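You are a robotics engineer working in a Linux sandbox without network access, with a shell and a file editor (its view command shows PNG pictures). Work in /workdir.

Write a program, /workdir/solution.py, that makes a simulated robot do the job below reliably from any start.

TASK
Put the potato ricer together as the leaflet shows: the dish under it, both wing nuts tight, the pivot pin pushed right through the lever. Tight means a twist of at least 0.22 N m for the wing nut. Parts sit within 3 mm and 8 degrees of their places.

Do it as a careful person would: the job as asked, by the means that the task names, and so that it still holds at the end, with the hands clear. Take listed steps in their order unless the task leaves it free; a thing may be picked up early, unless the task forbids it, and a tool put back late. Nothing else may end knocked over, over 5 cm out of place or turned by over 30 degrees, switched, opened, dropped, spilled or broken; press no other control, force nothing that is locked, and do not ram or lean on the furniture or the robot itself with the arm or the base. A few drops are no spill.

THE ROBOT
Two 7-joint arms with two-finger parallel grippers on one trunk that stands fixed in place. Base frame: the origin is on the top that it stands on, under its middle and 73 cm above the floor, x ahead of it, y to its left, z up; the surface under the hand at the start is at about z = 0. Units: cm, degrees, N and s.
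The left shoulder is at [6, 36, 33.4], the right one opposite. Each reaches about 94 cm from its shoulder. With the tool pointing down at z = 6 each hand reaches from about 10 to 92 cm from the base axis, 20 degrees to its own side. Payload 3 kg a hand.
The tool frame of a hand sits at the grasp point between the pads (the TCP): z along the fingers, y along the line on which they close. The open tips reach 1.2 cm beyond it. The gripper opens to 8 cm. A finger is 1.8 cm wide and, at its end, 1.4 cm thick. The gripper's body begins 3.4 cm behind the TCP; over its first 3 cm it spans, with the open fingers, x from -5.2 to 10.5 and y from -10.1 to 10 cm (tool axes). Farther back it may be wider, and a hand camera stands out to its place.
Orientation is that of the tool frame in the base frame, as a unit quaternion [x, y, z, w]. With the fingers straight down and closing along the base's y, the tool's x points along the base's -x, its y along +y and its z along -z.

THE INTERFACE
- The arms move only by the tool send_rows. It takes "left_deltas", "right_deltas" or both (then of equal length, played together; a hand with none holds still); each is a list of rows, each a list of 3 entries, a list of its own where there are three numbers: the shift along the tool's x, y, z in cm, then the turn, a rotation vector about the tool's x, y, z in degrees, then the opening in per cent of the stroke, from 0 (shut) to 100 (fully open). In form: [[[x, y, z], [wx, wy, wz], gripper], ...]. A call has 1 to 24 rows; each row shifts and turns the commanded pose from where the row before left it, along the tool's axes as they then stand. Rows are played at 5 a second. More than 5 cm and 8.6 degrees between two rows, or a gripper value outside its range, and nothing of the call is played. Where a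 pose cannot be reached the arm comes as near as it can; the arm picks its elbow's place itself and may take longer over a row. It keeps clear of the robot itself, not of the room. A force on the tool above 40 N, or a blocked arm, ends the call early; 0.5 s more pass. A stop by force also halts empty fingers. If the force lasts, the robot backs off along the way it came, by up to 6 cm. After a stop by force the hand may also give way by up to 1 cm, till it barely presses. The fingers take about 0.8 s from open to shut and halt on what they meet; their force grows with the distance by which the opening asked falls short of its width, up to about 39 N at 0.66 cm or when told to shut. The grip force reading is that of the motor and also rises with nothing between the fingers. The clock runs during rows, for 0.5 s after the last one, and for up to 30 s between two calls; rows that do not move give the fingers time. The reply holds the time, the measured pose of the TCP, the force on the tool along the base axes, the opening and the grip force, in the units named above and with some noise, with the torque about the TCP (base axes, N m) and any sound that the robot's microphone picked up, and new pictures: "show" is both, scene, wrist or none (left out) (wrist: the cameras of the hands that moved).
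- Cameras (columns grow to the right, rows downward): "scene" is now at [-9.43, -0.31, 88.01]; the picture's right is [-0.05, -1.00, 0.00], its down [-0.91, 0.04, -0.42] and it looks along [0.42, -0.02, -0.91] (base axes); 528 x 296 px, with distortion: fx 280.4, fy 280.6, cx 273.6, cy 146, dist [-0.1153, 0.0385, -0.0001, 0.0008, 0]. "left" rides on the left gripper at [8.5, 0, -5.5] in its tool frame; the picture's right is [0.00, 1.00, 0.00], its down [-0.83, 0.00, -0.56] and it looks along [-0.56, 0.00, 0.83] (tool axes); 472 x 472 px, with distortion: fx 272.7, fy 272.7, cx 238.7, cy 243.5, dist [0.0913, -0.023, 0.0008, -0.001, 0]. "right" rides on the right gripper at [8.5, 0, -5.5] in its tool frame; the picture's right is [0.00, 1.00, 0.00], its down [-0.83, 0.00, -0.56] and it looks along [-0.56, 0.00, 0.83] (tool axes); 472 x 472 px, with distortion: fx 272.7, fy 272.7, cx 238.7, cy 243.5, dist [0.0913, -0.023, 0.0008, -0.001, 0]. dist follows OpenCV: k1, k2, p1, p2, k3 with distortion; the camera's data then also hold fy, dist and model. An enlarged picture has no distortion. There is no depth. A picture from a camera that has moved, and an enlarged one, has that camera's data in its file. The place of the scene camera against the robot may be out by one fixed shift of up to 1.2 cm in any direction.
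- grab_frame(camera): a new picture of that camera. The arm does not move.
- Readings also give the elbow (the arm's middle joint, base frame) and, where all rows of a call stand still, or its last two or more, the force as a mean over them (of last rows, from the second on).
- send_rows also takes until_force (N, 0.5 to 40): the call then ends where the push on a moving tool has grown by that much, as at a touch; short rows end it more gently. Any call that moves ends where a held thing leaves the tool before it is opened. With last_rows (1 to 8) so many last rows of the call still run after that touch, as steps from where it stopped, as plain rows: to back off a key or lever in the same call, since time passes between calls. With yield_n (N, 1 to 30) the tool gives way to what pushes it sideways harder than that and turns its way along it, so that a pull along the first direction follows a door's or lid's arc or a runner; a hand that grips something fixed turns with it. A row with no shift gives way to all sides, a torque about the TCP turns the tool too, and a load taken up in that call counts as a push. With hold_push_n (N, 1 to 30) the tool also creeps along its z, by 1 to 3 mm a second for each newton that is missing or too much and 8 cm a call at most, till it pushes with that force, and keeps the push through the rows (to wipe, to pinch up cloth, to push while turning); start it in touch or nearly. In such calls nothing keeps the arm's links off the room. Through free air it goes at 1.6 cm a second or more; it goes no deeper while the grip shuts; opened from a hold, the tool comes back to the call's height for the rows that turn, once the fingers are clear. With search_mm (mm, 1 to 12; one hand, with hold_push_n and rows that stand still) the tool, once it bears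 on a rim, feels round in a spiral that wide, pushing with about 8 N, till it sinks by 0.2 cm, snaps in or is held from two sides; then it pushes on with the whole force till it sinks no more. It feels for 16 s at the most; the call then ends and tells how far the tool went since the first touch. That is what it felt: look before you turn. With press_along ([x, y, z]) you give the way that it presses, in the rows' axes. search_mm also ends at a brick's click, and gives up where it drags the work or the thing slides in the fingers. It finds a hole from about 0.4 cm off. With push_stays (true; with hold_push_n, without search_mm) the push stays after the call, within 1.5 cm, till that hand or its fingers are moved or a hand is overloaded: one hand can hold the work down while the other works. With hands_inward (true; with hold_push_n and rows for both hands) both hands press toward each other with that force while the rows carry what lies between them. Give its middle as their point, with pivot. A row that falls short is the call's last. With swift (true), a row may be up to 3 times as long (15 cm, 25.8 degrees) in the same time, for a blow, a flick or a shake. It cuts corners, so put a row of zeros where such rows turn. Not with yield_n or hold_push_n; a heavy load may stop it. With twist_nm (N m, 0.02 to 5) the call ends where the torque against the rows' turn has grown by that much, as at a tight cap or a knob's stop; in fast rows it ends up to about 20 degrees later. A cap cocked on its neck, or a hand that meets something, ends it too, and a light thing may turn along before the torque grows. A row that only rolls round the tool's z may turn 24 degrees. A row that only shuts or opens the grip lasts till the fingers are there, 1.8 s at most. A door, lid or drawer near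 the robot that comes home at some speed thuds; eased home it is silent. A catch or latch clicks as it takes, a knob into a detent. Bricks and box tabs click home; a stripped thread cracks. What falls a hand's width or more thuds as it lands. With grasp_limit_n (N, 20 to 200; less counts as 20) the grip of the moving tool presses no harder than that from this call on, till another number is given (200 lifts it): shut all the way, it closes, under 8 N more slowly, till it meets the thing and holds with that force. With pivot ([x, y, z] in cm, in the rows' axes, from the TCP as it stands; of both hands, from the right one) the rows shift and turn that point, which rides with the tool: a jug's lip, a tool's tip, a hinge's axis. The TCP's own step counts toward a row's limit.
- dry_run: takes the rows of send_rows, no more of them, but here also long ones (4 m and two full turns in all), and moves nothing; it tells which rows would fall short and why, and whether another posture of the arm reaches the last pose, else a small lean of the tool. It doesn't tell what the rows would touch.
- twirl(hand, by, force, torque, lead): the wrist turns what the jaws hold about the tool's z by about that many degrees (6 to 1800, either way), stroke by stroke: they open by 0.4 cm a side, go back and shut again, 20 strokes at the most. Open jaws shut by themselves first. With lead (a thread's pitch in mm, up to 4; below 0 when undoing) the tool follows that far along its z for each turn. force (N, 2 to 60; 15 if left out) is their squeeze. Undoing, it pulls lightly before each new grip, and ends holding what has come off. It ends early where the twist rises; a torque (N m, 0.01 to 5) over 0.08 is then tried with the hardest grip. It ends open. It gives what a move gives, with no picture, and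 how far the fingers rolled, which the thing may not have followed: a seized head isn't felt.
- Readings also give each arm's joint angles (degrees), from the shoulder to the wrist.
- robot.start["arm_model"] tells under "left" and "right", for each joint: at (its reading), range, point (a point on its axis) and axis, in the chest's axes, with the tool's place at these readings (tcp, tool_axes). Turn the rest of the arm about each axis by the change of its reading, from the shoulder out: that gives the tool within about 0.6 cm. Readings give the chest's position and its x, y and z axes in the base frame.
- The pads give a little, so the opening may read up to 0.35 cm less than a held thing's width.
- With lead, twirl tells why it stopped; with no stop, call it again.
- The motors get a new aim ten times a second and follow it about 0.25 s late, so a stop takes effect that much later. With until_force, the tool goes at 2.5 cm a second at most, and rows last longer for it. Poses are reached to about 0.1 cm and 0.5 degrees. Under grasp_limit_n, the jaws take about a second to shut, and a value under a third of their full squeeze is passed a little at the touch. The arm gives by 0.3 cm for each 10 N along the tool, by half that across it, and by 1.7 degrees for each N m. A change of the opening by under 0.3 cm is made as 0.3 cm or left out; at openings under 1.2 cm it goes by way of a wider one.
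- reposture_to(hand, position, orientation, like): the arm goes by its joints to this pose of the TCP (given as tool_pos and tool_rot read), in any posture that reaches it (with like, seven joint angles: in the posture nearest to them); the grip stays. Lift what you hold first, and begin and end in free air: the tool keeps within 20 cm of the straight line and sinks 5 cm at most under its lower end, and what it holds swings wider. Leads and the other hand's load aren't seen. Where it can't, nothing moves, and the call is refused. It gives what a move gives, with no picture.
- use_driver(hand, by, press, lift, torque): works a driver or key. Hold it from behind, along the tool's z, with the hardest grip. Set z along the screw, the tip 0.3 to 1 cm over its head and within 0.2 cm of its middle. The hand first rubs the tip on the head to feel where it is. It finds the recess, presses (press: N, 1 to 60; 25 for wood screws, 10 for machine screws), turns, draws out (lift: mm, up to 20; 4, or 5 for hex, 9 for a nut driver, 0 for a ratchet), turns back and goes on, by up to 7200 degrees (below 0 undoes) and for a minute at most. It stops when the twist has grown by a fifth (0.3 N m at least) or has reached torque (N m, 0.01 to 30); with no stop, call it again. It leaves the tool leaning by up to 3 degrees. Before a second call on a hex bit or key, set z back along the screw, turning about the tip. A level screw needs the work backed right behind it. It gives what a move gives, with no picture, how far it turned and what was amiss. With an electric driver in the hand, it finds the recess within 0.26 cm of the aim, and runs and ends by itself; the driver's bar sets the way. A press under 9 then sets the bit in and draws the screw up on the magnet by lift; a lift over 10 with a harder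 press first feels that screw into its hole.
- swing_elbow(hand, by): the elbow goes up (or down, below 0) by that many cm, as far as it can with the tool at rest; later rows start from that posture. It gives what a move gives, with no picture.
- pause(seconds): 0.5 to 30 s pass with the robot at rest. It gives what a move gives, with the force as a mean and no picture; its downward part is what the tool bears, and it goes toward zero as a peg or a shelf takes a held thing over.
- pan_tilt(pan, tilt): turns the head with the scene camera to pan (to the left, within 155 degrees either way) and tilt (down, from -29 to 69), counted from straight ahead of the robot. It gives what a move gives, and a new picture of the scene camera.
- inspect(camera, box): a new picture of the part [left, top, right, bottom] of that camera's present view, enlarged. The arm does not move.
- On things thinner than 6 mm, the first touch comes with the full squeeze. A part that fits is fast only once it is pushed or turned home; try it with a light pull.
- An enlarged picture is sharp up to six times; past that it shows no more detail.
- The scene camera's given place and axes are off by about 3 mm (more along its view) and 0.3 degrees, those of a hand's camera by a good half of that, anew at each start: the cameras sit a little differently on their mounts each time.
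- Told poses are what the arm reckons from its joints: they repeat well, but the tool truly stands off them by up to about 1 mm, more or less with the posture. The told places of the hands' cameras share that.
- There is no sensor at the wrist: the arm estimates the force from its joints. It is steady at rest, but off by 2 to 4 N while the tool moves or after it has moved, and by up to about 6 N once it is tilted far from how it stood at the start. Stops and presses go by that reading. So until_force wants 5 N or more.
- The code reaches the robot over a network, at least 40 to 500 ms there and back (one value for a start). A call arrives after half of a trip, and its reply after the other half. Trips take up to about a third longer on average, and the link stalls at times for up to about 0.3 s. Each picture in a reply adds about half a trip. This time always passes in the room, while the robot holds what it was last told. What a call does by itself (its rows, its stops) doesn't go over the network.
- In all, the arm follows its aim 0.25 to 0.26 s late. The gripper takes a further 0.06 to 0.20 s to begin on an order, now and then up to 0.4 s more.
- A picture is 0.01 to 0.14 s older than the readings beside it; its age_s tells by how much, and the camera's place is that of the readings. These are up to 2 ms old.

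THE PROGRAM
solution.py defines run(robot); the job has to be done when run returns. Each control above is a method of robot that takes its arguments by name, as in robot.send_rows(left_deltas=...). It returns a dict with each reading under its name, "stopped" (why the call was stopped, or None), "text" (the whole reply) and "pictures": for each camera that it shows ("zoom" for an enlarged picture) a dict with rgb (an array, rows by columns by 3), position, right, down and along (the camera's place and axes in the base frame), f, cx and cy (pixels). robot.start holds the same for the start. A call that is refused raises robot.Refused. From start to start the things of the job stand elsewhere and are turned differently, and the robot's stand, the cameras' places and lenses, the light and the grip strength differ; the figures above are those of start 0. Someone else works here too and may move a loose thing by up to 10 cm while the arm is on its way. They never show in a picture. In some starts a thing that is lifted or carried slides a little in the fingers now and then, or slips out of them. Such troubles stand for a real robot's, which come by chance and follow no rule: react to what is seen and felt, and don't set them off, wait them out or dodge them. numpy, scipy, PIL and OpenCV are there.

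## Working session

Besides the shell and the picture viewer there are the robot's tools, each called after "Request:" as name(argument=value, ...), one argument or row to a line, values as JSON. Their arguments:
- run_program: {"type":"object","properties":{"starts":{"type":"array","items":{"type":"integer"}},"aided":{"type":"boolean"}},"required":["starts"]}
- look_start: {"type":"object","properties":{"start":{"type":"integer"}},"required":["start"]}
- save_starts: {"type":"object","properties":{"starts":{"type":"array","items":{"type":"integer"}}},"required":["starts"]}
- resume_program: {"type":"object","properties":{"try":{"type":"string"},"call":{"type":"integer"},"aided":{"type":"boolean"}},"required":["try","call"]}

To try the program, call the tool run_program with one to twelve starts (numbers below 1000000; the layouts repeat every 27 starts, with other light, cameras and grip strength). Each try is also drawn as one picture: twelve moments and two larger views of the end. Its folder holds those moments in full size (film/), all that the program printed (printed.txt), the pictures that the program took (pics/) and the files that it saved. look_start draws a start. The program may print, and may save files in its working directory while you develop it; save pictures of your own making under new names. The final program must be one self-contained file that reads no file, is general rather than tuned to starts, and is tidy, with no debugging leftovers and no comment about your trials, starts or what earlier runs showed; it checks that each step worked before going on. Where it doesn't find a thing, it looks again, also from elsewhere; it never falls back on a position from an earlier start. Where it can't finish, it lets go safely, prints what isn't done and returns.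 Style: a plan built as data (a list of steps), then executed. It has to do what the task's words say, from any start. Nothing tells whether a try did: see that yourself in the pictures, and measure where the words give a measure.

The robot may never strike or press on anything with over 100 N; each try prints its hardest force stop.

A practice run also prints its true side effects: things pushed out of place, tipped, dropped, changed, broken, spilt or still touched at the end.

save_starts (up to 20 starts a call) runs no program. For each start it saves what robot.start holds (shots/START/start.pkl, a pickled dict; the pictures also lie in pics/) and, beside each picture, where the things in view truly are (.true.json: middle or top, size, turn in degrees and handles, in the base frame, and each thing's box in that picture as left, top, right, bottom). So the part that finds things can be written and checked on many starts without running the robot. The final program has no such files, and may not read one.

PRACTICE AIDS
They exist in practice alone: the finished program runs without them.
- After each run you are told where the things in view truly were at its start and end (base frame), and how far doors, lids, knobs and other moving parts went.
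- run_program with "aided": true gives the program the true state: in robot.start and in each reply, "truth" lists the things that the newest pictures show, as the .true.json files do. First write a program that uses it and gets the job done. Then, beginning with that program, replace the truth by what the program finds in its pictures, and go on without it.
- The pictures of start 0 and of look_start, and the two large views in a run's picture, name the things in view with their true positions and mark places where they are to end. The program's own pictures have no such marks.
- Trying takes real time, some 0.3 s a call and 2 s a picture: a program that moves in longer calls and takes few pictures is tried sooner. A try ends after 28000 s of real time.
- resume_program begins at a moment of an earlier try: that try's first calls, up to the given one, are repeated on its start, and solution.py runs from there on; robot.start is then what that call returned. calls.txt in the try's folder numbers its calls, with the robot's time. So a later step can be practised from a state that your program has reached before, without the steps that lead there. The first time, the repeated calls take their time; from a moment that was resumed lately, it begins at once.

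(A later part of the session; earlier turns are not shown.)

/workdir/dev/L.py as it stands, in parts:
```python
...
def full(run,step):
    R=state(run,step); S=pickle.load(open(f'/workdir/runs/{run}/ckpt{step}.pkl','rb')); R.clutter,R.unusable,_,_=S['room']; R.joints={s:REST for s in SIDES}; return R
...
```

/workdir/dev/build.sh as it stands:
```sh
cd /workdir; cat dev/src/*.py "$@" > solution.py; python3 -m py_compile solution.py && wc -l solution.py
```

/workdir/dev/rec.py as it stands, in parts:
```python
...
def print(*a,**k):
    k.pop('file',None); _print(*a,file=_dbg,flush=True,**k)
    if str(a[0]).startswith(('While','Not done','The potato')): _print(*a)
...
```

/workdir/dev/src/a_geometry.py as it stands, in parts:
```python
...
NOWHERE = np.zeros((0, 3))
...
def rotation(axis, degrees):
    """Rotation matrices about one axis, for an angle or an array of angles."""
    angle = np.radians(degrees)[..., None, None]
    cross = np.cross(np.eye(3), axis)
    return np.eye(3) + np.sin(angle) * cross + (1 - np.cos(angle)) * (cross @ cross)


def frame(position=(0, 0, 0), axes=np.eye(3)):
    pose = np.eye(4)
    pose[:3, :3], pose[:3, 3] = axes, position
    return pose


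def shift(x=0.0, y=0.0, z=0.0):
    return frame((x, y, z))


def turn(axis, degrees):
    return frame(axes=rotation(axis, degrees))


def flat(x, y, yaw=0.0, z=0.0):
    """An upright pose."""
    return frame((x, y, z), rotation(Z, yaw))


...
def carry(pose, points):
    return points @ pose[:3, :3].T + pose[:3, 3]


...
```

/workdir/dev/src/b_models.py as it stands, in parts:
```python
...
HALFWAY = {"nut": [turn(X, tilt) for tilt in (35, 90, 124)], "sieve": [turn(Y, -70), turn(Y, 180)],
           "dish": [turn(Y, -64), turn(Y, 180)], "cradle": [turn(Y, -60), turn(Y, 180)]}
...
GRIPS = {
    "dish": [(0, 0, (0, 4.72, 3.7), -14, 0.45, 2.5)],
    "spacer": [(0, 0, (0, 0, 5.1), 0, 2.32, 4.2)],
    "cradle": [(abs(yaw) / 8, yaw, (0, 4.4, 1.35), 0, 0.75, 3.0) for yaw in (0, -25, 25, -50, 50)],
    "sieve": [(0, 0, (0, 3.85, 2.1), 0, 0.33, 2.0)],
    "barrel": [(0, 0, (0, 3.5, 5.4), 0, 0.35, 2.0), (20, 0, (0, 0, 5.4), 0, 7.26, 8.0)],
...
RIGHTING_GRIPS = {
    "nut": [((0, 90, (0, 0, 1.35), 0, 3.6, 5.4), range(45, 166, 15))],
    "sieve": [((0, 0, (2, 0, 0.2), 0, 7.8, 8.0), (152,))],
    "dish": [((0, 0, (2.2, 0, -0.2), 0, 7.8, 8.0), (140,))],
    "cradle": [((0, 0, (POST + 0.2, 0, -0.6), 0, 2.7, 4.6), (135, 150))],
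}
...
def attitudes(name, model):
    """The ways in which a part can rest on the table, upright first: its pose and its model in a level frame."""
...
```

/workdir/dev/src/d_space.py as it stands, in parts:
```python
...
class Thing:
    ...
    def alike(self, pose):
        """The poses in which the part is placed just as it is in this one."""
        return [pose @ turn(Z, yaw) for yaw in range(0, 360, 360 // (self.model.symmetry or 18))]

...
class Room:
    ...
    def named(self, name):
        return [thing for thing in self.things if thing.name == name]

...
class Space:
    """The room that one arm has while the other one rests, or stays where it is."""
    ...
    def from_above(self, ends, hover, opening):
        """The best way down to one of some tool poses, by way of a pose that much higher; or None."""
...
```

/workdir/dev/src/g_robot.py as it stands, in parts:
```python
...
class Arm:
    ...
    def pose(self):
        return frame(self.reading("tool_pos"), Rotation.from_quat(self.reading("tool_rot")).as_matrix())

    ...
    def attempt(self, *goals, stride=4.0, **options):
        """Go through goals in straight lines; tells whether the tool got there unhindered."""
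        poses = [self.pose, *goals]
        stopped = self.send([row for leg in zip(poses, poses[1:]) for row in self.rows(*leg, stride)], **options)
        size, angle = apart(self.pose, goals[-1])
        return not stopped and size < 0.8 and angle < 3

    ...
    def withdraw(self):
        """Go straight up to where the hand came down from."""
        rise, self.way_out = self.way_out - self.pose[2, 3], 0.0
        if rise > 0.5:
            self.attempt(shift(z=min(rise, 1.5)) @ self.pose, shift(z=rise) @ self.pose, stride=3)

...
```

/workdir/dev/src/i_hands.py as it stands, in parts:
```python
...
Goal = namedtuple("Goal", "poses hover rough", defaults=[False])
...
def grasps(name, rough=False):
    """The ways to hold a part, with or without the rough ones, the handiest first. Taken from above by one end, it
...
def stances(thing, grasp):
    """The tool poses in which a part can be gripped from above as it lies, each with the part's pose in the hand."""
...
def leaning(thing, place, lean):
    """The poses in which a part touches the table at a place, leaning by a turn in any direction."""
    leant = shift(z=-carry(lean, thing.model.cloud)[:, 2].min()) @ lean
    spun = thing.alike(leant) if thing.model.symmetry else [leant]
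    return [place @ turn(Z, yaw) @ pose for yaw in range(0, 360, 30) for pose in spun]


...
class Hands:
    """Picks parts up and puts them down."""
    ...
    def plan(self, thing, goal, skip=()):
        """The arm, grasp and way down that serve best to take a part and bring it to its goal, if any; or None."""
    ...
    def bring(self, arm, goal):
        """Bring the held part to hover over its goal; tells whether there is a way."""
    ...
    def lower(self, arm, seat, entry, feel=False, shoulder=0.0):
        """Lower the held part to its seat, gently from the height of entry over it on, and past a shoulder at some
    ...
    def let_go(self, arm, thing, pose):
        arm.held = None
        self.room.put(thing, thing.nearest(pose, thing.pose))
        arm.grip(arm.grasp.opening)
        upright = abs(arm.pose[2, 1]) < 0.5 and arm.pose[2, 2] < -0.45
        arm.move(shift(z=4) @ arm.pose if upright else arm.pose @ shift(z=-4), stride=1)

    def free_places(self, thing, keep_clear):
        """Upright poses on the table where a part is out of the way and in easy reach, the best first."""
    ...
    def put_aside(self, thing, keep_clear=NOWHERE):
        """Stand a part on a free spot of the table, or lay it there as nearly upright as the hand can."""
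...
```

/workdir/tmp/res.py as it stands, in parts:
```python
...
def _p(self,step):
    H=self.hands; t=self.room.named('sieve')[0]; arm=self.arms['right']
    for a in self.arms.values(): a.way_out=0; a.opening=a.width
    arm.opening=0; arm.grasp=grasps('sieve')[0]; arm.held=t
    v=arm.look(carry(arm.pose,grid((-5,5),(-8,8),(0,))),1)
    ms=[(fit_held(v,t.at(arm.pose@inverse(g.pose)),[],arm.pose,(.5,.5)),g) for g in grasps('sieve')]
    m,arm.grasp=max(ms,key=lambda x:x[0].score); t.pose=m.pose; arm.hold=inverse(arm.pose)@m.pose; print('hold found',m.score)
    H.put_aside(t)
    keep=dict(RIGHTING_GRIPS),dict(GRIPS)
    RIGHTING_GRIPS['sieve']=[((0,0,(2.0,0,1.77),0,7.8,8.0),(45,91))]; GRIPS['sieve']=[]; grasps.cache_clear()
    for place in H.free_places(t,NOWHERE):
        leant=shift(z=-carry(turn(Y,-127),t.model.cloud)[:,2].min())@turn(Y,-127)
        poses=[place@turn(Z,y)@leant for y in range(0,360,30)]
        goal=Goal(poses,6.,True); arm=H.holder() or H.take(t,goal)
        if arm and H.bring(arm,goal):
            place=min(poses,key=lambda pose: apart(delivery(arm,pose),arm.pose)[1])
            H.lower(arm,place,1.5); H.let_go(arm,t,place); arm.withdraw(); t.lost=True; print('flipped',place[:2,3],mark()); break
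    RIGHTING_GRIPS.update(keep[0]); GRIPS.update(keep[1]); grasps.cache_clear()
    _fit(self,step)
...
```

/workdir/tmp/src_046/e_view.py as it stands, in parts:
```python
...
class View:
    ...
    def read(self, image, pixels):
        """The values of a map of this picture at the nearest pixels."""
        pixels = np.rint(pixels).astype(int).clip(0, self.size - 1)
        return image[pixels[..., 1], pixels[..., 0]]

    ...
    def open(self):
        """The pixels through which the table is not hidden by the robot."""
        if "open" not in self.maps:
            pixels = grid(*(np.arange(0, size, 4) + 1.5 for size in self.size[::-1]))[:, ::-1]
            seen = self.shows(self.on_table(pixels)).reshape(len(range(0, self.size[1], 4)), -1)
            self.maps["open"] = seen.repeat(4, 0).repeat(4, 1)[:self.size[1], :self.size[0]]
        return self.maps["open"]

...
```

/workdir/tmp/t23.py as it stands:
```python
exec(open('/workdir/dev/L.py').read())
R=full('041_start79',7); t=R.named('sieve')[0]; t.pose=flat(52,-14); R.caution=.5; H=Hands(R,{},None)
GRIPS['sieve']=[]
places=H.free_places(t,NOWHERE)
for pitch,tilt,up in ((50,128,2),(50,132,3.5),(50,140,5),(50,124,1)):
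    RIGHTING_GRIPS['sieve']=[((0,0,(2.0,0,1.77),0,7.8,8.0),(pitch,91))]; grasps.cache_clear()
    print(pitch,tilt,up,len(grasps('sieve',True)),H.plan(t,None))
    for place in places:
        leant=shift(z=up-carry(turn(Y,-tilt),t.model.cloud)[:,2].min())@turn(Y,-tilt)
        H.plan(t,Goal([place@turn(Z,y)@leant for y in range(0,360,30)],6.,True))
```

```bash
cd /workdir; cat > tmp/t24.py <<'E'
exec(open('/workdir/dev/L.py').read())
R=full('041_start79',7); t=R.named('sieve')[0]; H=Hands(R,{},None)
for xy in ((52,-14),(43,52),(30,40)):
  t.pose=flat(*xy)@t.attitudes()[1][0]
  for place in H.free_places(t,NOWHERE):
    p=H.plan(t,Goal(leaning(t,place,HALFWAY['sieve'][0]),6.,True)); print('R',xy,place[:2,3],p and (p.way.side,round(p.cost)))
GRIPS['sieve']=[];RIGHTING_GRIPS['sieve']=[((0,0,(2.0,0,1.77),0,7.8,8.0),(50,91))]; grasps.cache_clear()
for g in grasps('sieve',True): print('R',g.cost,g.pose[:3,2],(turn(Y,-127)@g.pose)[:3,2:4].T.ravel())
E
python3 tmp/t24.py | grep "^R"
```

```text
R (52, -14) [ 52. -14.] None
R (52, -14) [ 46. -16.] None
R (52, -14) [ 58. -16.] None
R (52, -14) [ 38. -16.] None
R (52, -14) [ 58. -24.] None
R (52, -14) [28. 28.] ('left', 254)
R (52, -14) [22. 70.] ('left', 232)
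R (52, -14) [42. 70.] ('left', 234)
R (43, 52) [ 52. -14.] None
R (43, 52) [ 46. -16.] None
R (43, 52) [ 38. -16.] None
R (43, 52) [22. 70.] ('left', 230)
R (43, 52) [42. 70.] ('left', 232)
R (43, 52) [40. 40.] ('left', 234)
R (43, 52) [ 58. -16.] None
R (43, 52) [40. 60.] ('left', 231)
R (30, 40) [ 52. -14.] None
R (30, 40) [ 46. -16.] None
R (30, 40) [ 58. -16.] None
R (30, 40) [ 38. -16.] None
R (30, 40) [28. 28.] ('left', 259)
R (30, 40) [22. 70.] ('left', 237)
R (30, 40) [42. 70.] ('left', 239)
R (30, 40) [ 58. -24.] None
R 22.222222222222225 [ 0.77  0.   -0.64] [ 0.05  0.    1.   -2.62  0.    0.53]
R 22.222222222222225 [-0.77  0.   -0.64] [ 0.97  0.   -0.22 -2.62  0.    0.53]
R 22.222222222222225 [-0.77 -0.   -0.64] [ 0.97 -0.   -0.22 -2.62  0.    0.53]
R 73.60888888888888 [-1.    0.    0.02] [ 0.59  0.   -0.81 -2.62  0.    0.53]
R 73.60888888888888 [-1.   -0.    0.02] [ 0.59 -0.   -0.81 -2.62  0.    0.53]
```

```bash
cd /workdir; sed -i 's/t.pose=flat(52,-14)/t.pose=flat(34,38)/; s/R.caution=.5; //' tmp/t23.py; python3 tmp/t23.py | cut -c1-40 | grep "^plan\|^[0-9]" | uniq -c
```

```text
      1 plan sieve left 30.5 22.222222222222225
      1 50 128 2 5 Carry(cost=np.float64(30.4856
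      8 plan sieve None inf None
      1 plan sieve left 30.5 22.222222222222225
      1 50 132 3.5 5 Carry(cost=np.float64(30.48
      8 plan sieve None inf None
      1 plan sieve left 30.5 22.222222222222225
      1 50 140 5 5 Carry(cost=np.float64(30.4856
      8 plan sieve None inf None
      1 plan sieve left 30.5 22.222222222222225
      1 50 124 1 5 Carry(cost=np.float64(30.4856
      8 plan sieve None inf None
```

```bash
cd /workdir; sed -i 's/((50,128,2),(50,132,3.5),(50,140,5),(50,124,1))/((40,125,1),(40,130,2.5),(35,122,1.5),(44,126,0.5))/' tmp/t23.py; python3 tmp/t23.py | cut -c1-40 | grep "^plan\|^[0-9]" | uniq -c
```

```text
      1 plan sieve left 18.4 14.222222222222221
      1 40 125 1 6 Carry(cost=np.float64(18.3956
      8 plan sieve None inf None
      1 plan sieve left 18.4 14.222222222222221
      1 40 130 2.5 6 Carry(cost=np.float64(18.39
      8 plan sieve None inf None
      1 plan sieve left 16.4 10.888888888888891
      1 35 122 1.5 6 Carry(cost=np.float64(16.42
      8 plan sieve None inf None
      1 plan sieve left 22.7 17.208888888888886
      1 44 126 0.5 5 Carry(cost=np.float64(22.71
      8 plan sieve None inf None
```

```bash
cd /workdir; cat > tmp/t24.py <<'E'
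exec(open('/workdir/dev/L.py').read())
R=full('041_start79',7); t=R.named('sieve')[0]; H=Hands(R,{},None); t.pose=flat(34,38)
GRIPS['sieve']=[];RIGHTING_GRIPS['sieve']=[((0,0,(2.0,0,1.77),0,7.8,8.0),(40,91))]; grasps.cache_clear()
S=Space(R,'left',[t]); print([p[:2,3] for p in H.free_places(t,NOWHERE)])
leant=shift(z=1-carry(turn(Y,-125),t.model.cloud)[:,2].min())@turn(Y,-125)
for g in grasps('sieve',True):
    ends=[e for e,_ in stances(t,g)]; w=S.from_above(ends,6,8)
    b=S.from_above([flat(42,70,y)@leant@g.pose for y in range(0,360,30)],6,8)
    print(g.cost,g.pose[:3,2],len(ends),w and w.cost,b and b.cost)
E
python3 tmp/t24.py
```

```text
[array([ 52., -14.]), array([ 46., -16.]), array([ 38., -16.]), array([ 58., -16.]), array([22., 70.]), array([28., 28.]), array([42., 70.]), array([40., 40.])]
14.222222222222221 [ 0.64  0.   -0.77] 18 None None
14.222222222222221 [-0.64  0.   -0.77] 18 4.201257120584829 None
14.222222222222221 [-0.64 -0.   -0.77] 18 None 17.571711545428524
14.222222222222221 [ 0.64  0.   -0.77] 18 11.104932998923124 None
73.60888888888888 [-1.    0.    0.02] 0 None 7.260152036583194
73.60888888888888 [-1.   -0.    0.02] 0 None 4.999127388262764
```

```bash
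cd /workdir; sed -i 's/((40,125,1),(40,130,2.5),(35,122,1.5),(44,126,0.5))/((28,120,1),(31,122,1.5),(31,128,3),(33,122,1))/' tmp/t23.py; python3 tmp/t23.py | cut -c1-40 | grep "^plan\|^[0-9]" | uniq -c
```

```text
      1 plan sieve left 16.8 6.968888888888889
      1 28 120 1 6 Carry(cost=np.float64(16.8077
      8 plan sieve None inf None
      1 plan sieve left 16.1 8.542222222222223
      1 31 122 1.5 6 Carry(cost=np.float64(16.13
      8 plan sieve None inf None
      1 plan sieve left 16.1 8.542222222222223
      1 31 128 3 6 Carry(cost=np.float64(16.1374
      8 plan sieve None inf None
      1 plan sieve left 16.1 9.680000000000001
      1 33 122 1 6 Carry(cost=np.float64(16.1126
      8 plan sieve None inf None
```

```bash
cd /workdir; sed -i 's/((28,120,1),(31,122,1.5),(31,128,3),(33,122,1))/((28,110,0),(28,110,1))/' tmp/t23.py; python3 tmp/t23.py | cut -c1-40 | grep "^plan\|^[0-9]" | uniq -c; python3 - <<'E'
s=open('/workdir/tmp/res.py').read()
s=s.replace("    H.put_aside(t)\n","    place=flat(34,38); H.bring(arm,Goal(t.alike(place),6.)); H.lower(arm,place,1.5); H.let_go(arm,t,place)\n")
s=s.replace("(45,91)","(28,91)").replace("-127","-110").replace("shift(z=-carry","shift(z=1-carry")
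s=s.replace("H.lower(arm,place,1.5); H.let_go(arm,t,place); arm.withdraw(); t.lost=True","P=arm.pose; Q=frame(P[:3,3]-3.5*Z,rotation(place[:3,1],-22)@P[:3,:3]); arm.attempt(Q,stride=.5,until_force=8); H.let_go(arm,t,place); arm.withdraw(); t.lost=True")
open('/workdir/tmp/res.py','w').write(s)
E
bash dev/build.sh dev/rec.py tmp/res.py
```

```text
      1 plan sieve left 16.8 6.968888888888889
      1 28 110 0 6 Carry(cost=np.float64(16.8077
      4 plan sieve None inf None
      1 plan sieve left 36.0 6.968888888888889
      1 plan sieve left 55.2 6.968888888888889
      1 plan sieve left 37.9 6.968888888888889
      1 plan sieve left 39.8 6.968888888888889
      1 plan sieve left 16.8 6.968888888888889
      1 28 110 1 6 Carry(cost=np.float64(16.8077
      4 plan sieve None inf None
      1 plan sieve left 31.4 6.968888888888889
      1 plan sieve left 53.7 6.968888888888889
      1 plan sieve left 33.3 6.968888888888889
      1 plan sieve left 32.9 6.968888888888889
2448 solution.py
```

```bash
cd /workdir; ls; wc -l dev/src/*; cat tmp/res.py; cat dev/build.sh; ls runs | tail -5
```

```text
__pycache__
dev
pics
runs
shots
solution.py
start0
tmp
   266 dev/src/a_geometry.py
   115 dev/src/b_models.py
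   105 dev/src/c_arm.py
   279 dev/src/d_space.py
   213 dev/src/e_view.py
   238 dev/src/f_find.py
   177 dev/src/g_robot.py
   287 dev/src/h_eyes.py
   315 dev/src/i_hands.py
   361 dev/src/j_job.py
  2356 total
RESUME=('041_start79',7); STOP_AT=8; TRIES=4
_fit=Job.perform
def _p(self,step):
    H=self.hands; t=self.room.named('sieve')[0]; arm=self.arms['right']
    for a in self.arms.values(): a.way_out=0; a.opening=a.width
    arm.opening=0; arm.grasp=grasps('sieve')[0]; arm.held=t
    v=arm.look(carry(arm.pose,grid((-5,5),(-8,8),(0,))),1)
    ms=[(fit_held(v,t.at(arm.pose@inverse(g.pose)),[],arm.pose,(.5,.5)),g) for g in grasps('sieve')]
    m,arm.grasp=max(ms,key=lambda x:x[0].score); t.pose=m.pose; arm.hold=inverse(arm.pose)@m.pose; print('hold found',m.score)
    place=flat(34,38); H.bring(arm,Goal(t.alike(place),6.)); H.lower(arm,place,1.5); H.let_go(arm,t,place)
    keep=dict(RIGHTING_GRIPS),dict(GRIPS)
    RIGHTING_GRIPS['sieve']=[((0,0,(2.0,0,1.77),0,7.8,8.0),(28,91))]; GRIPS['sieve']=[]; grasps.cache_clear()
    for place in H.free_places(t,NOWHERE):
        leant=shift(z=1-carry(turn(Y,-110),t.model.cloud)[:,2].min())@turn(Y,-110)
        poses=[place@turn(Z,y)@leant for y in range(0,360,30)]
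        goal=Goal(poses,6.,True); arm=H.holder() or H.take(t,goal)
        if arm and H.bring(arm,goal):
            place=min(poses,key=lambda pose: apart(delivery(arm,pose),arm.pose)[1])
            P=arm.pose; Q=frame(P[:3,3]-3.5*Z,rotation(place[:3,1],-22)@P[:3,:3]); arm.attempt(Q,stride=.5,until_force=8); H.let_go(arm,t,place); arm.withdraw(); t.lost=True; print('flipped',place[:2,3],mark()); break
    RIGHTING_GRIPS.update(keep[0]); GRIPS.update(keep[1]); grasps.cache_clear()
    _fit(self,step)
Job.perform=_p
cd /workdir; cat dev/src/*.py "$@" > solution.py; python3 -m py_compile solution.py && wc -l solution.py
049_start109
050_start109
051_start79
052_start79
053_start79
```

```bash
cd /workdir; cat dev/src/a_geometry.py dev/src/b_models.py dev/src/c_arm.py
```

```text
"""Assemble the potato ricer. Lengths are in cm, angles in degrees, poses are 4 x 4 matrices."""
import contextlib
import copy
import functools
import itertools
from collections import namedtuple

import cv2
import numpy as np
from scipy.spatial import cKDTree
from scipy.spatial.transform import Rotation

X, Y, Z = np.eye(3)
NOWHERE = np.zeros((0, 3))


class Trouble(Exception):
    """A step did not go as planned."""


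class Slip(Trouble):
    """A part has left the fingers."""


class NoRoom(Trouble):
    """No way was found that keeps the wanted distance from everything."""


class Refusal(Trouble):
    """The robot has refused a call."""


# ---------------------------------------------------------------- poses

def rotation(axis, degrees):
    """Rotation matrices about one axis, for an angle or an array of angles."""
    angle = np.radians(degrees)[..., None, None]
    cross = np.cross(np.eye(3), axis)
    return np.eye(3) + np.sin(angle) * cross + (1 - np.cos(angle)) * (cross @ cross)


def frame(position=(0, 0, 0), axes=np.eye(3)):
    pose = np.eye(4)
    pose[:3, :3], pose[:3, 3] = axes, position
    return pose


def shift(x=0.0, y=0.0, z=0.0):
    return frame((x, y, z))


def turn(axis, degrees):
    return frame(axes=rotation(axis, degrees))


def flat(x, y, yaw=0.0, z=0.0):
    """An upright pose."""
    return frame((x, y, z), rotation(Z, yaw))


def twist(step):
    """The pose for a shift and a rotation vector."""
    return frame(step[:3], Rotation.from_rotvec(step[3:], degrees=True).as_matrix())


def untwist(pose):
    return np.r_[pose[:3, 3], Rotation.from_matrix(pose[:3, :3]).as_rotvec(degrees=True)]


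def inverse(pose):
    return frame(-pose[:3, :3].T @ pose[:3, 3], pose[:3, :3].T)


def carry(pose, points):
    return points @ pose[:3, :3].T + pose[:3, 3]


def yaw_of(pose):
    return np.degrees(np.arctan2(pose[1, 0], pose[0, 0]))


def level(pose):
    """The upright pose on the table that lies under a pose."""
    return flat(pose[0, 3], pose[1, 3], yaw_of(pose))


def tilt_of(pose):
    return np.degrees(np.arccos(np.clip(pose[2, 2], -1, 1)))


def length(vectors):
    return np.linalg.norm(vectors, axis=-1)


def unit(vectors):
    return vectors / np.maximum(length(vectors), 1e-9)[..., None]


def apart(first, second):
    """Distance and angle between two poses."""
    step = untwist(inverse(first) @ second)
    return length(step[:3]), length(step[3:])


def between(first, second, share):
    return first @ twist(untwist(inverse(first) @ second) * share)


def spaced(low, high, step):
    """The middles of equal pieces, each no longer than step."""
    count = max(1, int(np.ceil(abs(high - low) / step)))
    return low + (np.arange(count) + 0.5) * (high - low) / count


def grid(*ranges):
    return np.stack(np.meshgrid(*ranges, indexing="ij"), -1).reshape(-1, len(ranges))


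def segment(start, end, step):
    """Points along a straight edge, each with the edge's direction."""
    start, end = np.asarray(start, float), np.asarray(end, float)
    size = max(length(end - start), 1e-9)
    points = start + spaced(0, size, step)[:, None] * (end - start) / size
    return np.hstack([points, np.broadcast_to((end - start) / size, points.shape)])


def circle(radius, height, step):
    angle = spaced(0, 2 * np.pi, min(step / radius, 0.5))
    cos, sin, zero = np.cos(angle), np.sin(angle), 0 * angle
    return np.stack([radius * cos, radius * sin, zero + height, -sin, cos, zero], -1)


def clip_rays(start, way, normals, limits):
    """The stretch of each ray start + t * way, t in 0..1, that lies behind all the planes."""
    rate = way @ normals.T
    rate = np.where(np.abs(rate) < 1e-9, 1e-9, rate)
    cut = (limits - start @ normals.T) / rate
    return (np.where(rate < 0, cut, 0).max(-1).clip(0), np.where(rate > 0, cut, 1).min(-1).clip(None, 1))


# ---------------------------------------------------------------- shapes

class Prism:
    """A convex outline, counter-clockwise, drawn out along z."""

    def __init__(self, outline, bottom, top, paint, pose=np.eye(4)):
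        self.corners = np.array(outline, float)
        self.bottom, self.top, self.paint, self.pose = bottom, top, paint, pose
        sides = unit(np.roll(self.corners, -1, 0) - self.corners)
        walls = np.c_[sides[:, 1], -sides[:, 0], 0 * sides[:, 0]]
        self.normals = np.vstack([walls, Z, -Z])
        self.limits = np.r_[(walls[:, :2] * self.corners).sum(1), top, -bottom]

    def edges(self, eye, step):
        found = []
        for (x, y), (u, v) in zip(self.corners, np.roll(self.corners, -1, 0)):
            found += [segment((x, y, z), (u, v, z), step) for z in (self.bottom, self.top)]
            found.append(segment((x, y, self.bottom), (x, y, self.top), step))
        return np.vstack(found)

    def hit(self, start, way, grow):
        first, last = clip_rays(start, way, self.normals, self.limits + grow)
        return first <= last

    def skin(self, step):
        low, high = self.corners.min(0), self.corners.max(0)
        cap = grid(spaced(low[0], high[0], step), spaced(low[1], high[1], step), [self.top])
        rim = self.edges(None, step)[:, :3]
        rim = rim[rim[:, 2] == self.top]
        walls = [rim - Z * drop for drop in spaced(0, self.top - self.bottom, step)]
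        return np.vstack([cap[self.hit(cap, 0 * cap, 0.01)], rim] + walls)


class Tube:
    """A cylinder about z, hollow if it has an inner radius, widening by flare for each cm up."""

    def __init__(self, inner, outer, bottom, top, paint, pose=np.eye(4), flare=0.0):
        self.inner, self.outer, self.bottom, self.top = inner, outer, bottom, top
        self.paint, self.pose, self.flare = paint, pose, flare

    def widening(self, z):
        return self.flare * (z - self.bottom)

    def edges(self, eye, step):
        found = [circle(radius + self.widening(z), z, step)
                 for radius in {self.inner, self.outer} - {0} for z in (self.bottom, self.top)]
        share = (self.outer + self.widening(eye[2])) / max(length(eye[:2]), 1e-6)
        for side in (-1, 1) if abs(share) < 1 else ():
            angle = np.arctan2(eye[1], eye[0]) + side * np.arccos(share)
            ray = np.array([np.cos(angle), np.sin(angle), 0])
            ends = [ray * (self.outer + self.widening(z)) + Z * z for z in (self.bottom, self.top)]
            found.append(segment(*ends, step))
        return np.vstack(found)

    def hit(self, start, way, grow):
        first, last = clip_rays(start, way, np.array([Z, -Z]), np.array([self.top, -self.bottom]) + grow)
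        nearest = -(start * way)[:, :2].sum(1) / np.maximum((way[:, :2] ** 2).sum(1), 1e-9)
        points = start + np.array([first, last, np.clip(nearest, first, last)])[..., None] * way
        radius = length(points[..., :2]) - self.widening(points[..., 2])
        return ((first <= last) & (radius.min(0) <= self.outer + grow)
                & (radius.max(0) >= (self.inner - grow if self.inner else 0)))

    def skin(self, step):
        rings = [(self.outer + self.widening(z), z) for z in spaced(self.bottom, self.top, step)]
        rings += [(radius + self.widening(self.top), self.top) for radius in spaced(self.inner, self.outer, step)]
        return np.vstack([circle(radius, z, step)[:, :3] for radius, z in rings])


def block(xs, ys, zs, paint=None, pose=np.eye(4)):
    return Prism([(xs[0], ys[0]), (xs[1], ys[0]), (xs[1], ys[1]), (xs[0], ys[1])], *zs, paint, pose)


def octagon(width, bottom, top, paint, pose=np.eye(4)):
    angle = np.radians(22.5 + 45 * np.arange(8))
    return Prism(np.c_[np.cos(angle), np.sin(angle)] * width / 2 / np.cos(angle[0]), bottom, top, paint, pose)


def touches(shapes, start, way, grow):
    """Which of the rays start + t * way, t in 0..1, meet one of the shapes, grown by grow."""
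    met = np.zeros(len(start), bool)
    for shape in shapes:
        met |= shape.hit(carry(inverse(shape.pose), start), way @ shape.pose[:3, :3], grow)
    return met


class Model:
    """The shapes of a part in its own frame, and the rims of its holes as (radius, pose)."""

    def __init__(self, shapes, holes=(), symmetry=1):
        self.shapes, self.holes, self.symmetry = shapes, holes, symmetry
        skins = [carry(shape.pose, shape.skin(0.7)) for shape in shapes]
        self.cloud = np.vstack(skins)
        self.paints = np.repeat([shape.paint for shape in shapes], [len(skin) for skin in skins])
        self.low, self.high = self.cloud.min(0), self.cloud.max(0)
        self.middle = (self.low + self.high) / 2
        self.radius = length(self.cloud[:, :2]).max()
        around = grid(*[spaced(-self.radius - 2, self.radius + 2, max(0.7, self.radius / 8))] * 2, [0])
        gaps = cKDTree(self.cloud * (1, 1, 0)).query(around)[0]
        self.surroundings = around[(gaps > 1.2) & (gaps < 2.2)]

    def moved(self, pose, symmetry=1):
        """The same part, described in another frame."""
        shapes = [copy.copy(shape) for shape in self.shapes]
        for shape in shapes:
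            shape.pose = pose @ shape.pose
        return Model(shapes, [(radius, pose @ rim) for radius, rim in self.holes], symmetry)

    def edges(self, eye, step):
        """Points and directions of the edges that can be seen from eye."""
        found = [(pose, circle(radius, 0, step), ()) for radius, pose in self.holes]
        found += [(shape.pose, shape.edges(carry(inverse(shape.pose), eye), step),
                   [other for other in self.shapes if other is not shape]) for shape in self.shapes]
        points, directions = [], []
        for pose, edge, others in found:
            where = carry(pose, edge[:, :3])
            bare = ~touches(others, where, 0 * where, 0.015)
            points.append(where[bare])
            directions.append(edge[bare, 3:] @ pose[:3, :3].T)
        points, directions = np.vstack(points), np.vstack(directions)
        seen = ~touches(self.shapes, points, eye - points, -0.02)
        return points[seen], directions[seen]


def joined(models, symmetry=1):
    return Model([shape for model in models for shape in model.shapes],
                 [hole for model in models for hole in model.holes], symmetry)


# ---------------------------------------------------------------- the kit

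POST = 7.0
SHOULDER_HEIGHT = 15.8
STUD_HEIGHT = 18.4
POSTS = [shift(-POST), shift(POST)]
ALONG_X = turn(Y, 90)
PIVOT = shift(0, 5.1, 3.7)
LEVER_EYE = shift(0, 9.05, 0.9)
WING = [(0.62, 1), (0.9, 0), (1.8, 0.75), (1.8, 1.7), (1.55, 2), (1.15, 2)]

MODELS = {
    "stand": Model(
        [block((-9.42, 9.42), (-5.67, 5.67), (0.08, 1.42), "red"), Tube(4.2, 4.55, 1.42, 1.8, "red")]
        + [Tube(0, 0.6, 1.42, SHOULDER_HEIGHT, "grey", post) for post in POSTS]
        + [Tube(0, 0.37, SHOULDER_HEIGHT, STUD_HEIGHT - 0.1, "grey", post) for post in POSTS], symmetry=2),
    "post": Model([Tube(0, 0.6, 10, SHOULDER_HEIGHT, "grey"),
                   Tube(0, 0.37, SHOULDER_HEIGHT, STUD_HEIGHT - 0.1, "grey")],
                  [(0.29, shift(z=STUD_HEIGHT))], symmetry=0),
    "dish": Model([Tube(3.6, 3.85, 0, 4.3, "blue", flare=0.267), Tube(0, 3.8, 0, 0.5, "blue")],
                  [(3.53, shift(z=0.5))], symmetry=0),
    "spacer": Model([Tube(0.68, 1.17, 0, 5.5, "black")], symmetry=0),
    "cradle": Model(
        [Tube(4.1, 4.77, 0, 0.97, "red"), Tube(3.42, 4.2, 0, 0.3, "red")]
        + [Tube(0.68, 1.38, 0, 0.97, "red", post) for post in POSTS]
        + [block(xs, (-0.98, 0.98), (0, 0.97), "red") for xs in ((-6, -4.6), (4.6, 6))], symmetry=2),
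    "sieve": Model([Tube(3.72, 3.99, 0, 1.97, "grey"), Tube(0, 3.9, 0, 0.3, "holes")], symmetry=0),
    "barrel": Model([Tube(3.37, 3.63, 0, 5.97, "grey")], symmetry=0),
    "plunger": Model([Tube(0, 3.27, 0, 1, "grey"), Tube(0, 0.6, 1, 10.7, "grey"),
                      Tube(0, 0.38, 10.7, 10.9, "grey")], symmetry=0),
    "bridge": Model(
        [block((-8.5, 8.5), (-1.29, 1.29), (0, 1), "red"), block((-1.17, 1.17), (-5.7, 6.4), (0, 1), "red"),
         block((-1.17, 1.17), (-5.7, -4.5), (1, 2.8), "red"), block((-1.17, 1.17), (4.2, 6.4), (1, 2.8), "red"),
         block((-1.17, 1.17), (6.07, 6.4), (2.8, 3.6), "red"),
         Tube(0.45, 1.1, 0.45, 1.17, "red", PIVOT @ ALONG_X), Tube(0, 1.1, -1.45, -0.45, "red", PIVOT @ ALONG_X)]
        + [block(xs, (-5.7, -4.5), (2.8, 4.1), "red") for xs in ((-1.17, -0.45), (0.45, 1.17))],
        [(0.68, shift(z=1))] + [(0.46, post @ shift(z=1)) for post in POSTS]),
    "nut": Model([Tube(0.43, 0.92, 0, 1, "grey")]
                 + [Prism(WING, -0.24, 0.24, "grey", turn(Z, yaw) @ turn(X, 90)) for yaw in (0, 180)], symmetry=2),
    "lever": Model([block((-1.2, 1.2), (-9.85, -3.3), (0, 1.8), "black"),
                    block((-0.4, 0.4), (-3.3, 8.5), (0, 1.8), "grey"),
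                    Tube(0.45, 0.9, -0.4, 0.4, "grey", LEVER_EYE @ ALONG_X)]),
    "pin": Model([octagon(2, 0, 2.2, "brass", shift(z=1) @ ALONG_X),
                  Tube(0, 0.385, -2.3, 0, "grey", shift(z=1) @ ALONG_X)]),
    "leaflet": Model([block((-21, 21), (0, 30.5), (0, 0.3), "print", turn(X, 60))]),
}
MODELS["posts"] = joined([MODELS["post"].moved(post) for post in POSTS], symmetry=2)

# The turn that brings a part that is the same either way up on to itself.
FLIPS = {"spacer": shift(z=5.5) @ turn(X, 180), "barrel": shift(z=5.97) @ turn(X, 180),
         "lever": shift(z=1.8) @ turn(Y, 180)}

# The turn that leaves a part looking much the same from above, though it is not.
LOOKALIKES = {"pin": [shift(2.2) @ turn(Z, 180)], "sieve": [shift(z=1.97) @ turn(X, 180)],
              "cradle": [shift(z=0.97) @ turn(X, 180)], "dish": [shift(z=4.3) @ turn(X, 180)]}

# How a part may lie after a fall: its turn from upright, and its symmetry about the vertical then.
TIPPED = {"spacer": [(turn(Y, 90), 2)], "barrel": [(turn(Y, 90), 2)], "plunger": [(turn(Y, 105.4), 1)],
          "pin": [(turn(Y, 90), 8)], "lever": [(turn(Y, 90), 1)], "cradle": [(turn(X, 180), 2)],
          "sieve": [(turn(X, 180), 0)], "dish": [(turn(Y, 75), 1), (turn(X, 180), 0)],
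          "nut": [(turn(X, 90) @ turn(Z, roll), 1) for roll in (0, -22, 22)] + [(turn(X, 124), 1)]}

# How a fallen part may be let go where the hand cannot lean far enough to stand it up in one go.
HALFWAY = {"nut": [turn(X, tilt) for tilt in (35, 90, 124)], "sieve": [turn(Y, -70), turn(Y, 180)],
           "dish": [turn(Y, -64), turn(Y, 180)], "cradle": [turn(Y, -60), turn(Y, 180)]}

# Where the fingers close on a part: how much the grip is disliked, the turn about z, the point after that turn, the
# lean about x, the width that the fingers meet along y, and their opening before.
GRIPS = {
    "dish": [(0, 0, (0, 4.72, 3.7), -14, 0.45, 2.5)],
    "spacer": [(0, 0, (0, 0, 5.1), 0, 2.32, 4.2)],
    "cradle": [(abs(yaw) / 8, yaw, (0, 4.4, 1.35), 0, 0.75, 3.0) for yaw in (0, -25, 25, -50, 50)],
    "sieve": [(0, 0, (0, 3.85, 2.1), 0, 0.33, 2.0)],
    "barrel": [(0, 0, (0, 3.5, 5.4), 0, 0.35, 2.0), (20, 0, (0, 0, 5.4), 0, 7.26, 8.0)],
    "plunger": [(0, 0, (0, 0, 10), 0, 1.15, 3.4), (10, 0, (0, 0, 7.5), 0, 1.15, 3.4)],
    "bridge": [(0, 90, (-2.8, 0, 1.35), 0, 2.32, 4.2), (2, 90, (2.7, 0, 1.75), 0, 2.32, 4.2),
               (12, 90, (-5.1, 0, 2.6), 0, 2.32, 4.2)],
    "nut": [(0, 0, (0, 0, 1.35), 0, 1.8, 4.4), (8, 90, (0, 0, 1.35), 0, 3.6, 5.4)],
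    "lever": [(0, 90, (0.6, 0, 1.5), 0, 0.78, 3.0), (8, 90, (-4.6, 0, 1.5), 0, 2.4, 4.4),
              (16, 90, (5, 0, 1.5), 0, 0.78, 3.0)] + [(20, 90, (-5.5, 0, 0.9), lean, 1.8, 4.0) for lean in (-90, 90)],
    "pin": [(0, 0, (1.3, 0, 1.35), 0, 2.0, 4.0), (10, 90, (0, 0.1, 1.35), 0, 4.6, 6.4)],
}

# The fingers stand upright with their tips this high, so as to close on a low wall and not on the ledge at its foot.
LEDGES = {"cradle": 0.46}

# Grips that serve to shift a part on the table, but let it swivel when it is pushed on to the stand.
ROUGH_GRIPS = {
    "cradle": [(12, 90, (0, 6.2, 1.35), 0, 4.4, 6.4), (20, 0, (POST, 0, 1.35), 0, 2.7, 4.6)],
    "bridge": [(cost, 0, (side * x, 0, 1.35), 0, 2.58, 4.4)
               for cost, x in ((4, 2.9), (7, 4.6), (20, 7.3)) for side in (-1, 1)],
    "nut": [(150, 0, (0, 0, 0.9), lean, 1.6, 4.8) for lean in (-107, 107)],
}

# Rough grips for setting a fallen part upright, with the pitches at which the hand comes from its side or from below.
RIGHTING_GRIPS = {
    "nut": [((0, 90, (0, 0, 1.35), 0, 3.6, 5.4), range(45, 166, 15))],
    "sieve": [((0, 0, (2, 0, 0.2), 0, 7.8, 8.0), (152,))],
    "dish": [((0, 0, (2.2, 0, -0.2), 0, 7.8, 8.0), (140,))],
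    "cradle": [((0, 0, (POST + 0.2, 0, -0.6), 0, 2.7, 4.6), (135, 150))],
}


@functools.lru_cache(None)
def attitudes(name, model):
    """The ways in which a part can rest on the table, upright first: its pose and its model in a level frame."""
    found = [(np.eye(4), model)]
    for pose, symmetry in TIPPED.get(name, []):
        points = carry(pose, model.edges(1e3 * pose[0, :3], 0.1)[0])
        low, high = points.min(0), points.max(0)
        pose = shift(*-(low + high)[:2] / 2, -low[2]) @ pose
        found.append((pose, model.moved(pose, symmetry)))
    return found

# ---------------------------------------------------------------- the arms' geometry

SIDES = ("left", "right")
MIRROR = {"left": np.array([1.0, -1.0, 1.0]), "right": np.ones(3)}
SHOULDER = np.array([6.0, -36.0, 33.4])
UPPER_ARM = np.array([8.25, 0, 31.6])
FOREARM = np.array([-8.25, 0, 38.4])
WRIST = np.array([-8.8, 0, 20.7])
JOINT_LOW = np.array([-164, -99, -164, 6, -164, -33, -209.0])
JOINT_HIGH = np.array([164, 99, 164, 174, 164, 179, 119.0])
FULL_OPENING = 8.0
DOWN = turn(Y, 180)
MOUNT = frame((8.5, 0, -5.5), np.array([[0, 1, 0], [-0.8268, 0, -0.5625], [-0.5625, 0, 0.8268]]).T)

# Balls that cover each link, as (x, y, z, radius) in the link's frame.
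LINK_BALLS = [np.array(balls, float) for balls in (
    [(0, 0, -19, 6.5), (0, -1.5, -11, 6.5), (0, 1.5, -11, 6.5), (0, -6.5, -1, 6.7), (0, 6.5, -1, 6.7)],
    [(0, -3, 8, 7), (0, 3, 8, 7), (0, 0, 17, 6.5)],
    [(-5, -2, -7, 7), (-5, 2, -7, 7), (0, -5.5, 0, 6.5), (0, 5.5, 0, 6.5)],
    [(-6, -2, 5, 7), (-6, 2, 5, 7), (-8.25, 0, 14, 6.5)],
    [(0, -2, -17, 6.5), (0, 2, -17, 6.5), (0, -6, -9, 5.5), (0, 6, -9, 5.5), (0, -7, 0, 5.5), (0, 7, 0, 5.5)],
    [(0, 0, 0, 6), (-8.8, 0, -2, 6), (-8.8, 0, 5, 5.5)],
    [(0, -6, -7, 5.5), (0, 6, -7, 5.5), (0, 0, -7, 6), (8.5, 0, -7, 3), (0, -3.5, -1, 4), (0, 3.5, -1, 4)])]
BALL_RADII = np.vstack(LINK_BALLS)[:, 3]
COLUMN, LIMB, FOREARM_BALLS = slice(0, 8), slice(8, -6), slice(15, -6)
HAND_BOXES = [((-2.1, 2.1), (-10.2, 10.2), (-5, -3.4)), ((-3.2, 3.2), (-10.3, 10.3), (-10.5, -5)),
              ((-5.3, 0), (-1.8, 1.8), (-8, -4.3)), ((7.6, 10.9), (-1.5, 1.5), (-8.2, -4.7)),
              ((3, 8.5), (-1.2, 1.2), (-10, -6.3)), ((-4.5, 4.5), (-4.5, 4.5), (-17, -10.5)),
              ((-2.5, 2.5), (-10, 10), (-15.7, -11.3))]
FINGER_BOXES = [(0.95, 1.45, (-0.7, 1.2)), (1.05, 2.0, (-1.5, -0.7)), (1.1, 2.7, (-3.4, -1.5))]

# Balls that the robot keeps its arms out of: round the head, and round the feet of the arms.
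KEEP_OUT = np.array([(-10, 0, 88, 12), (6, -36, 10, 10.5), (6, 36, 10, 10.5)])

# The mast of the head, facing ahead, and the feet of the arms.
FIXTURES = Model(
    [Tube(0, 4.8, 0, 3.2, None), Tube(0, 3.7, 3.2, 8.6, None), block((-10.5, 7.3), (-2.5, 2.5), (8.6, 10.8)),
     block((-1.6, 1.6), (-1.6, 1.6), (0, 55), pose=shift(-0.3, 0, 10.6) @ turn(Y, -9))]
    + [shape for y in (-36, 36) for shape in (
        Tube(0, 7, 0, 12, None, shift(6, y)), block((-9.5, 11), (y - 9.9, y + 9.9), (0, 2.5)),
        block((-9, 7), (y - 7.5, y + 7.5), (2.5, 9)))])


def finger_boxes(opening):
    return [((-half, half), sorted((side * opening / 2, side * (opening / 2 + thick))), zs)
            for side in (-1, 1) for half, thick, zs in FINGER_BOXES]


def link_frames(joints):
    """Origins and axes of the seven links of a right arm; the last is the tool frame."""
    axes = list(itertools.accumulate(
        (rotation(axis, joints[..., index]) for index, axis in enumerate((Z, Y, Z, Y, Z, Y, Z))), np.matmul))
    elbow = SHOULDER + axes[2] @ UPPER_ARM
    wrist = elbow + axes[3] @ FOREARM
    shoulder = np.broadcast_to(SHOULDER, elbow.shape)
    return [shoulder, shoulder, elbow, elbow, wrist, wrist, wrist + axes[5] @ WRIST], axes


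def mirrored(side, pose):
    signs = np.r_[MIRROR[side], 1]
    return pose * signs * signs[:, None]


def tool_pose(side, joints):
    origins, axes = link_frames(joints)
    return mirrored(side, frame(origins[-1], axes[-1]))


def ball_centres(side, joints):
    return MIRROR[side] * np.concatenate(
        [origin[..., None, :] + balls[:, :3] @ np.swapaxes(axes, -1, -2)
         for origin, axes, balls in zip(*link_frames(joints), LINK_BALLS)], -2)


def joint_margin(joints):
    return np.minimum(joints - JOINT_LOW, JOINT_HIGH - joints).min(-1)


def postures(side, pose, rolls=np.arange(-207.0, 119, 3)):
    """All the postures that reach a pose, sampled over the angle of the last joint."""
    pose = mirrored(side, pose)
    hand = pose[:3, :3] @ rotation(Z, -rolls)
    span = np.einsum("nij,ni->nj", hand, SHOULDER - pose[:3, 3] + hand @ WRIST)
    upper, fore = length(UPPER_ARM), length(FOREARM)
    cosine = (length(span) ** 2 - upper ** 2 - fore ** 2) / (2 * upper * fore)
    bend = np.degrees(np.arccos(cosine.clip(-1, 1)) + np.arctan2(UPPER_ARM[0], UPPER_ARM[2])
                      - np.arctan2(FOREARM[0], FOREARM[2]))
    back = -(FOREARM + UPPER_ARM @ rotation(Y, bend))
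    sine = -span[:, 1] / back[:, 0]
    possible = (np.abs(cosine) < 1) & (np.abs(sine) <= 1)
    found = []
    for flip, lean in itertools.product((1, -1), repeat=2):
        cos = flip * np.sqrt(1 - sine.clip(-1, 1) ** 2)
        spin = np.degrees(np.arctan2(sine, cos))
        pitch = np.degrees(np.arctan2(back[:, 0] * cos, back[:, 2]) - np.arctan2(span[:, 0], span[:, 2]))
        pitch = (pitch + 90) % 360 - 90
        arm = hand @ rotation(Y, -pitch) @ rotation(Z, -spin) @ rotation(Y, -bend)
        first = np.degrees([np.arctan2(lean * arm[:, 1, 2], lean * arm[:, 0, 2]),
                            lean * np.arccos(arm[:, 2, 2].clip(-1, 1)),
                            np.arctan2(lean * arm[:, 2, 1], -lean * arm[:, 2, 0])])
        found.append(np.c_[first.T, bend, spin, pitch, rolls][possible])
    found = np.vstack(found)
    return found[joint_margin(found) > 0]
```

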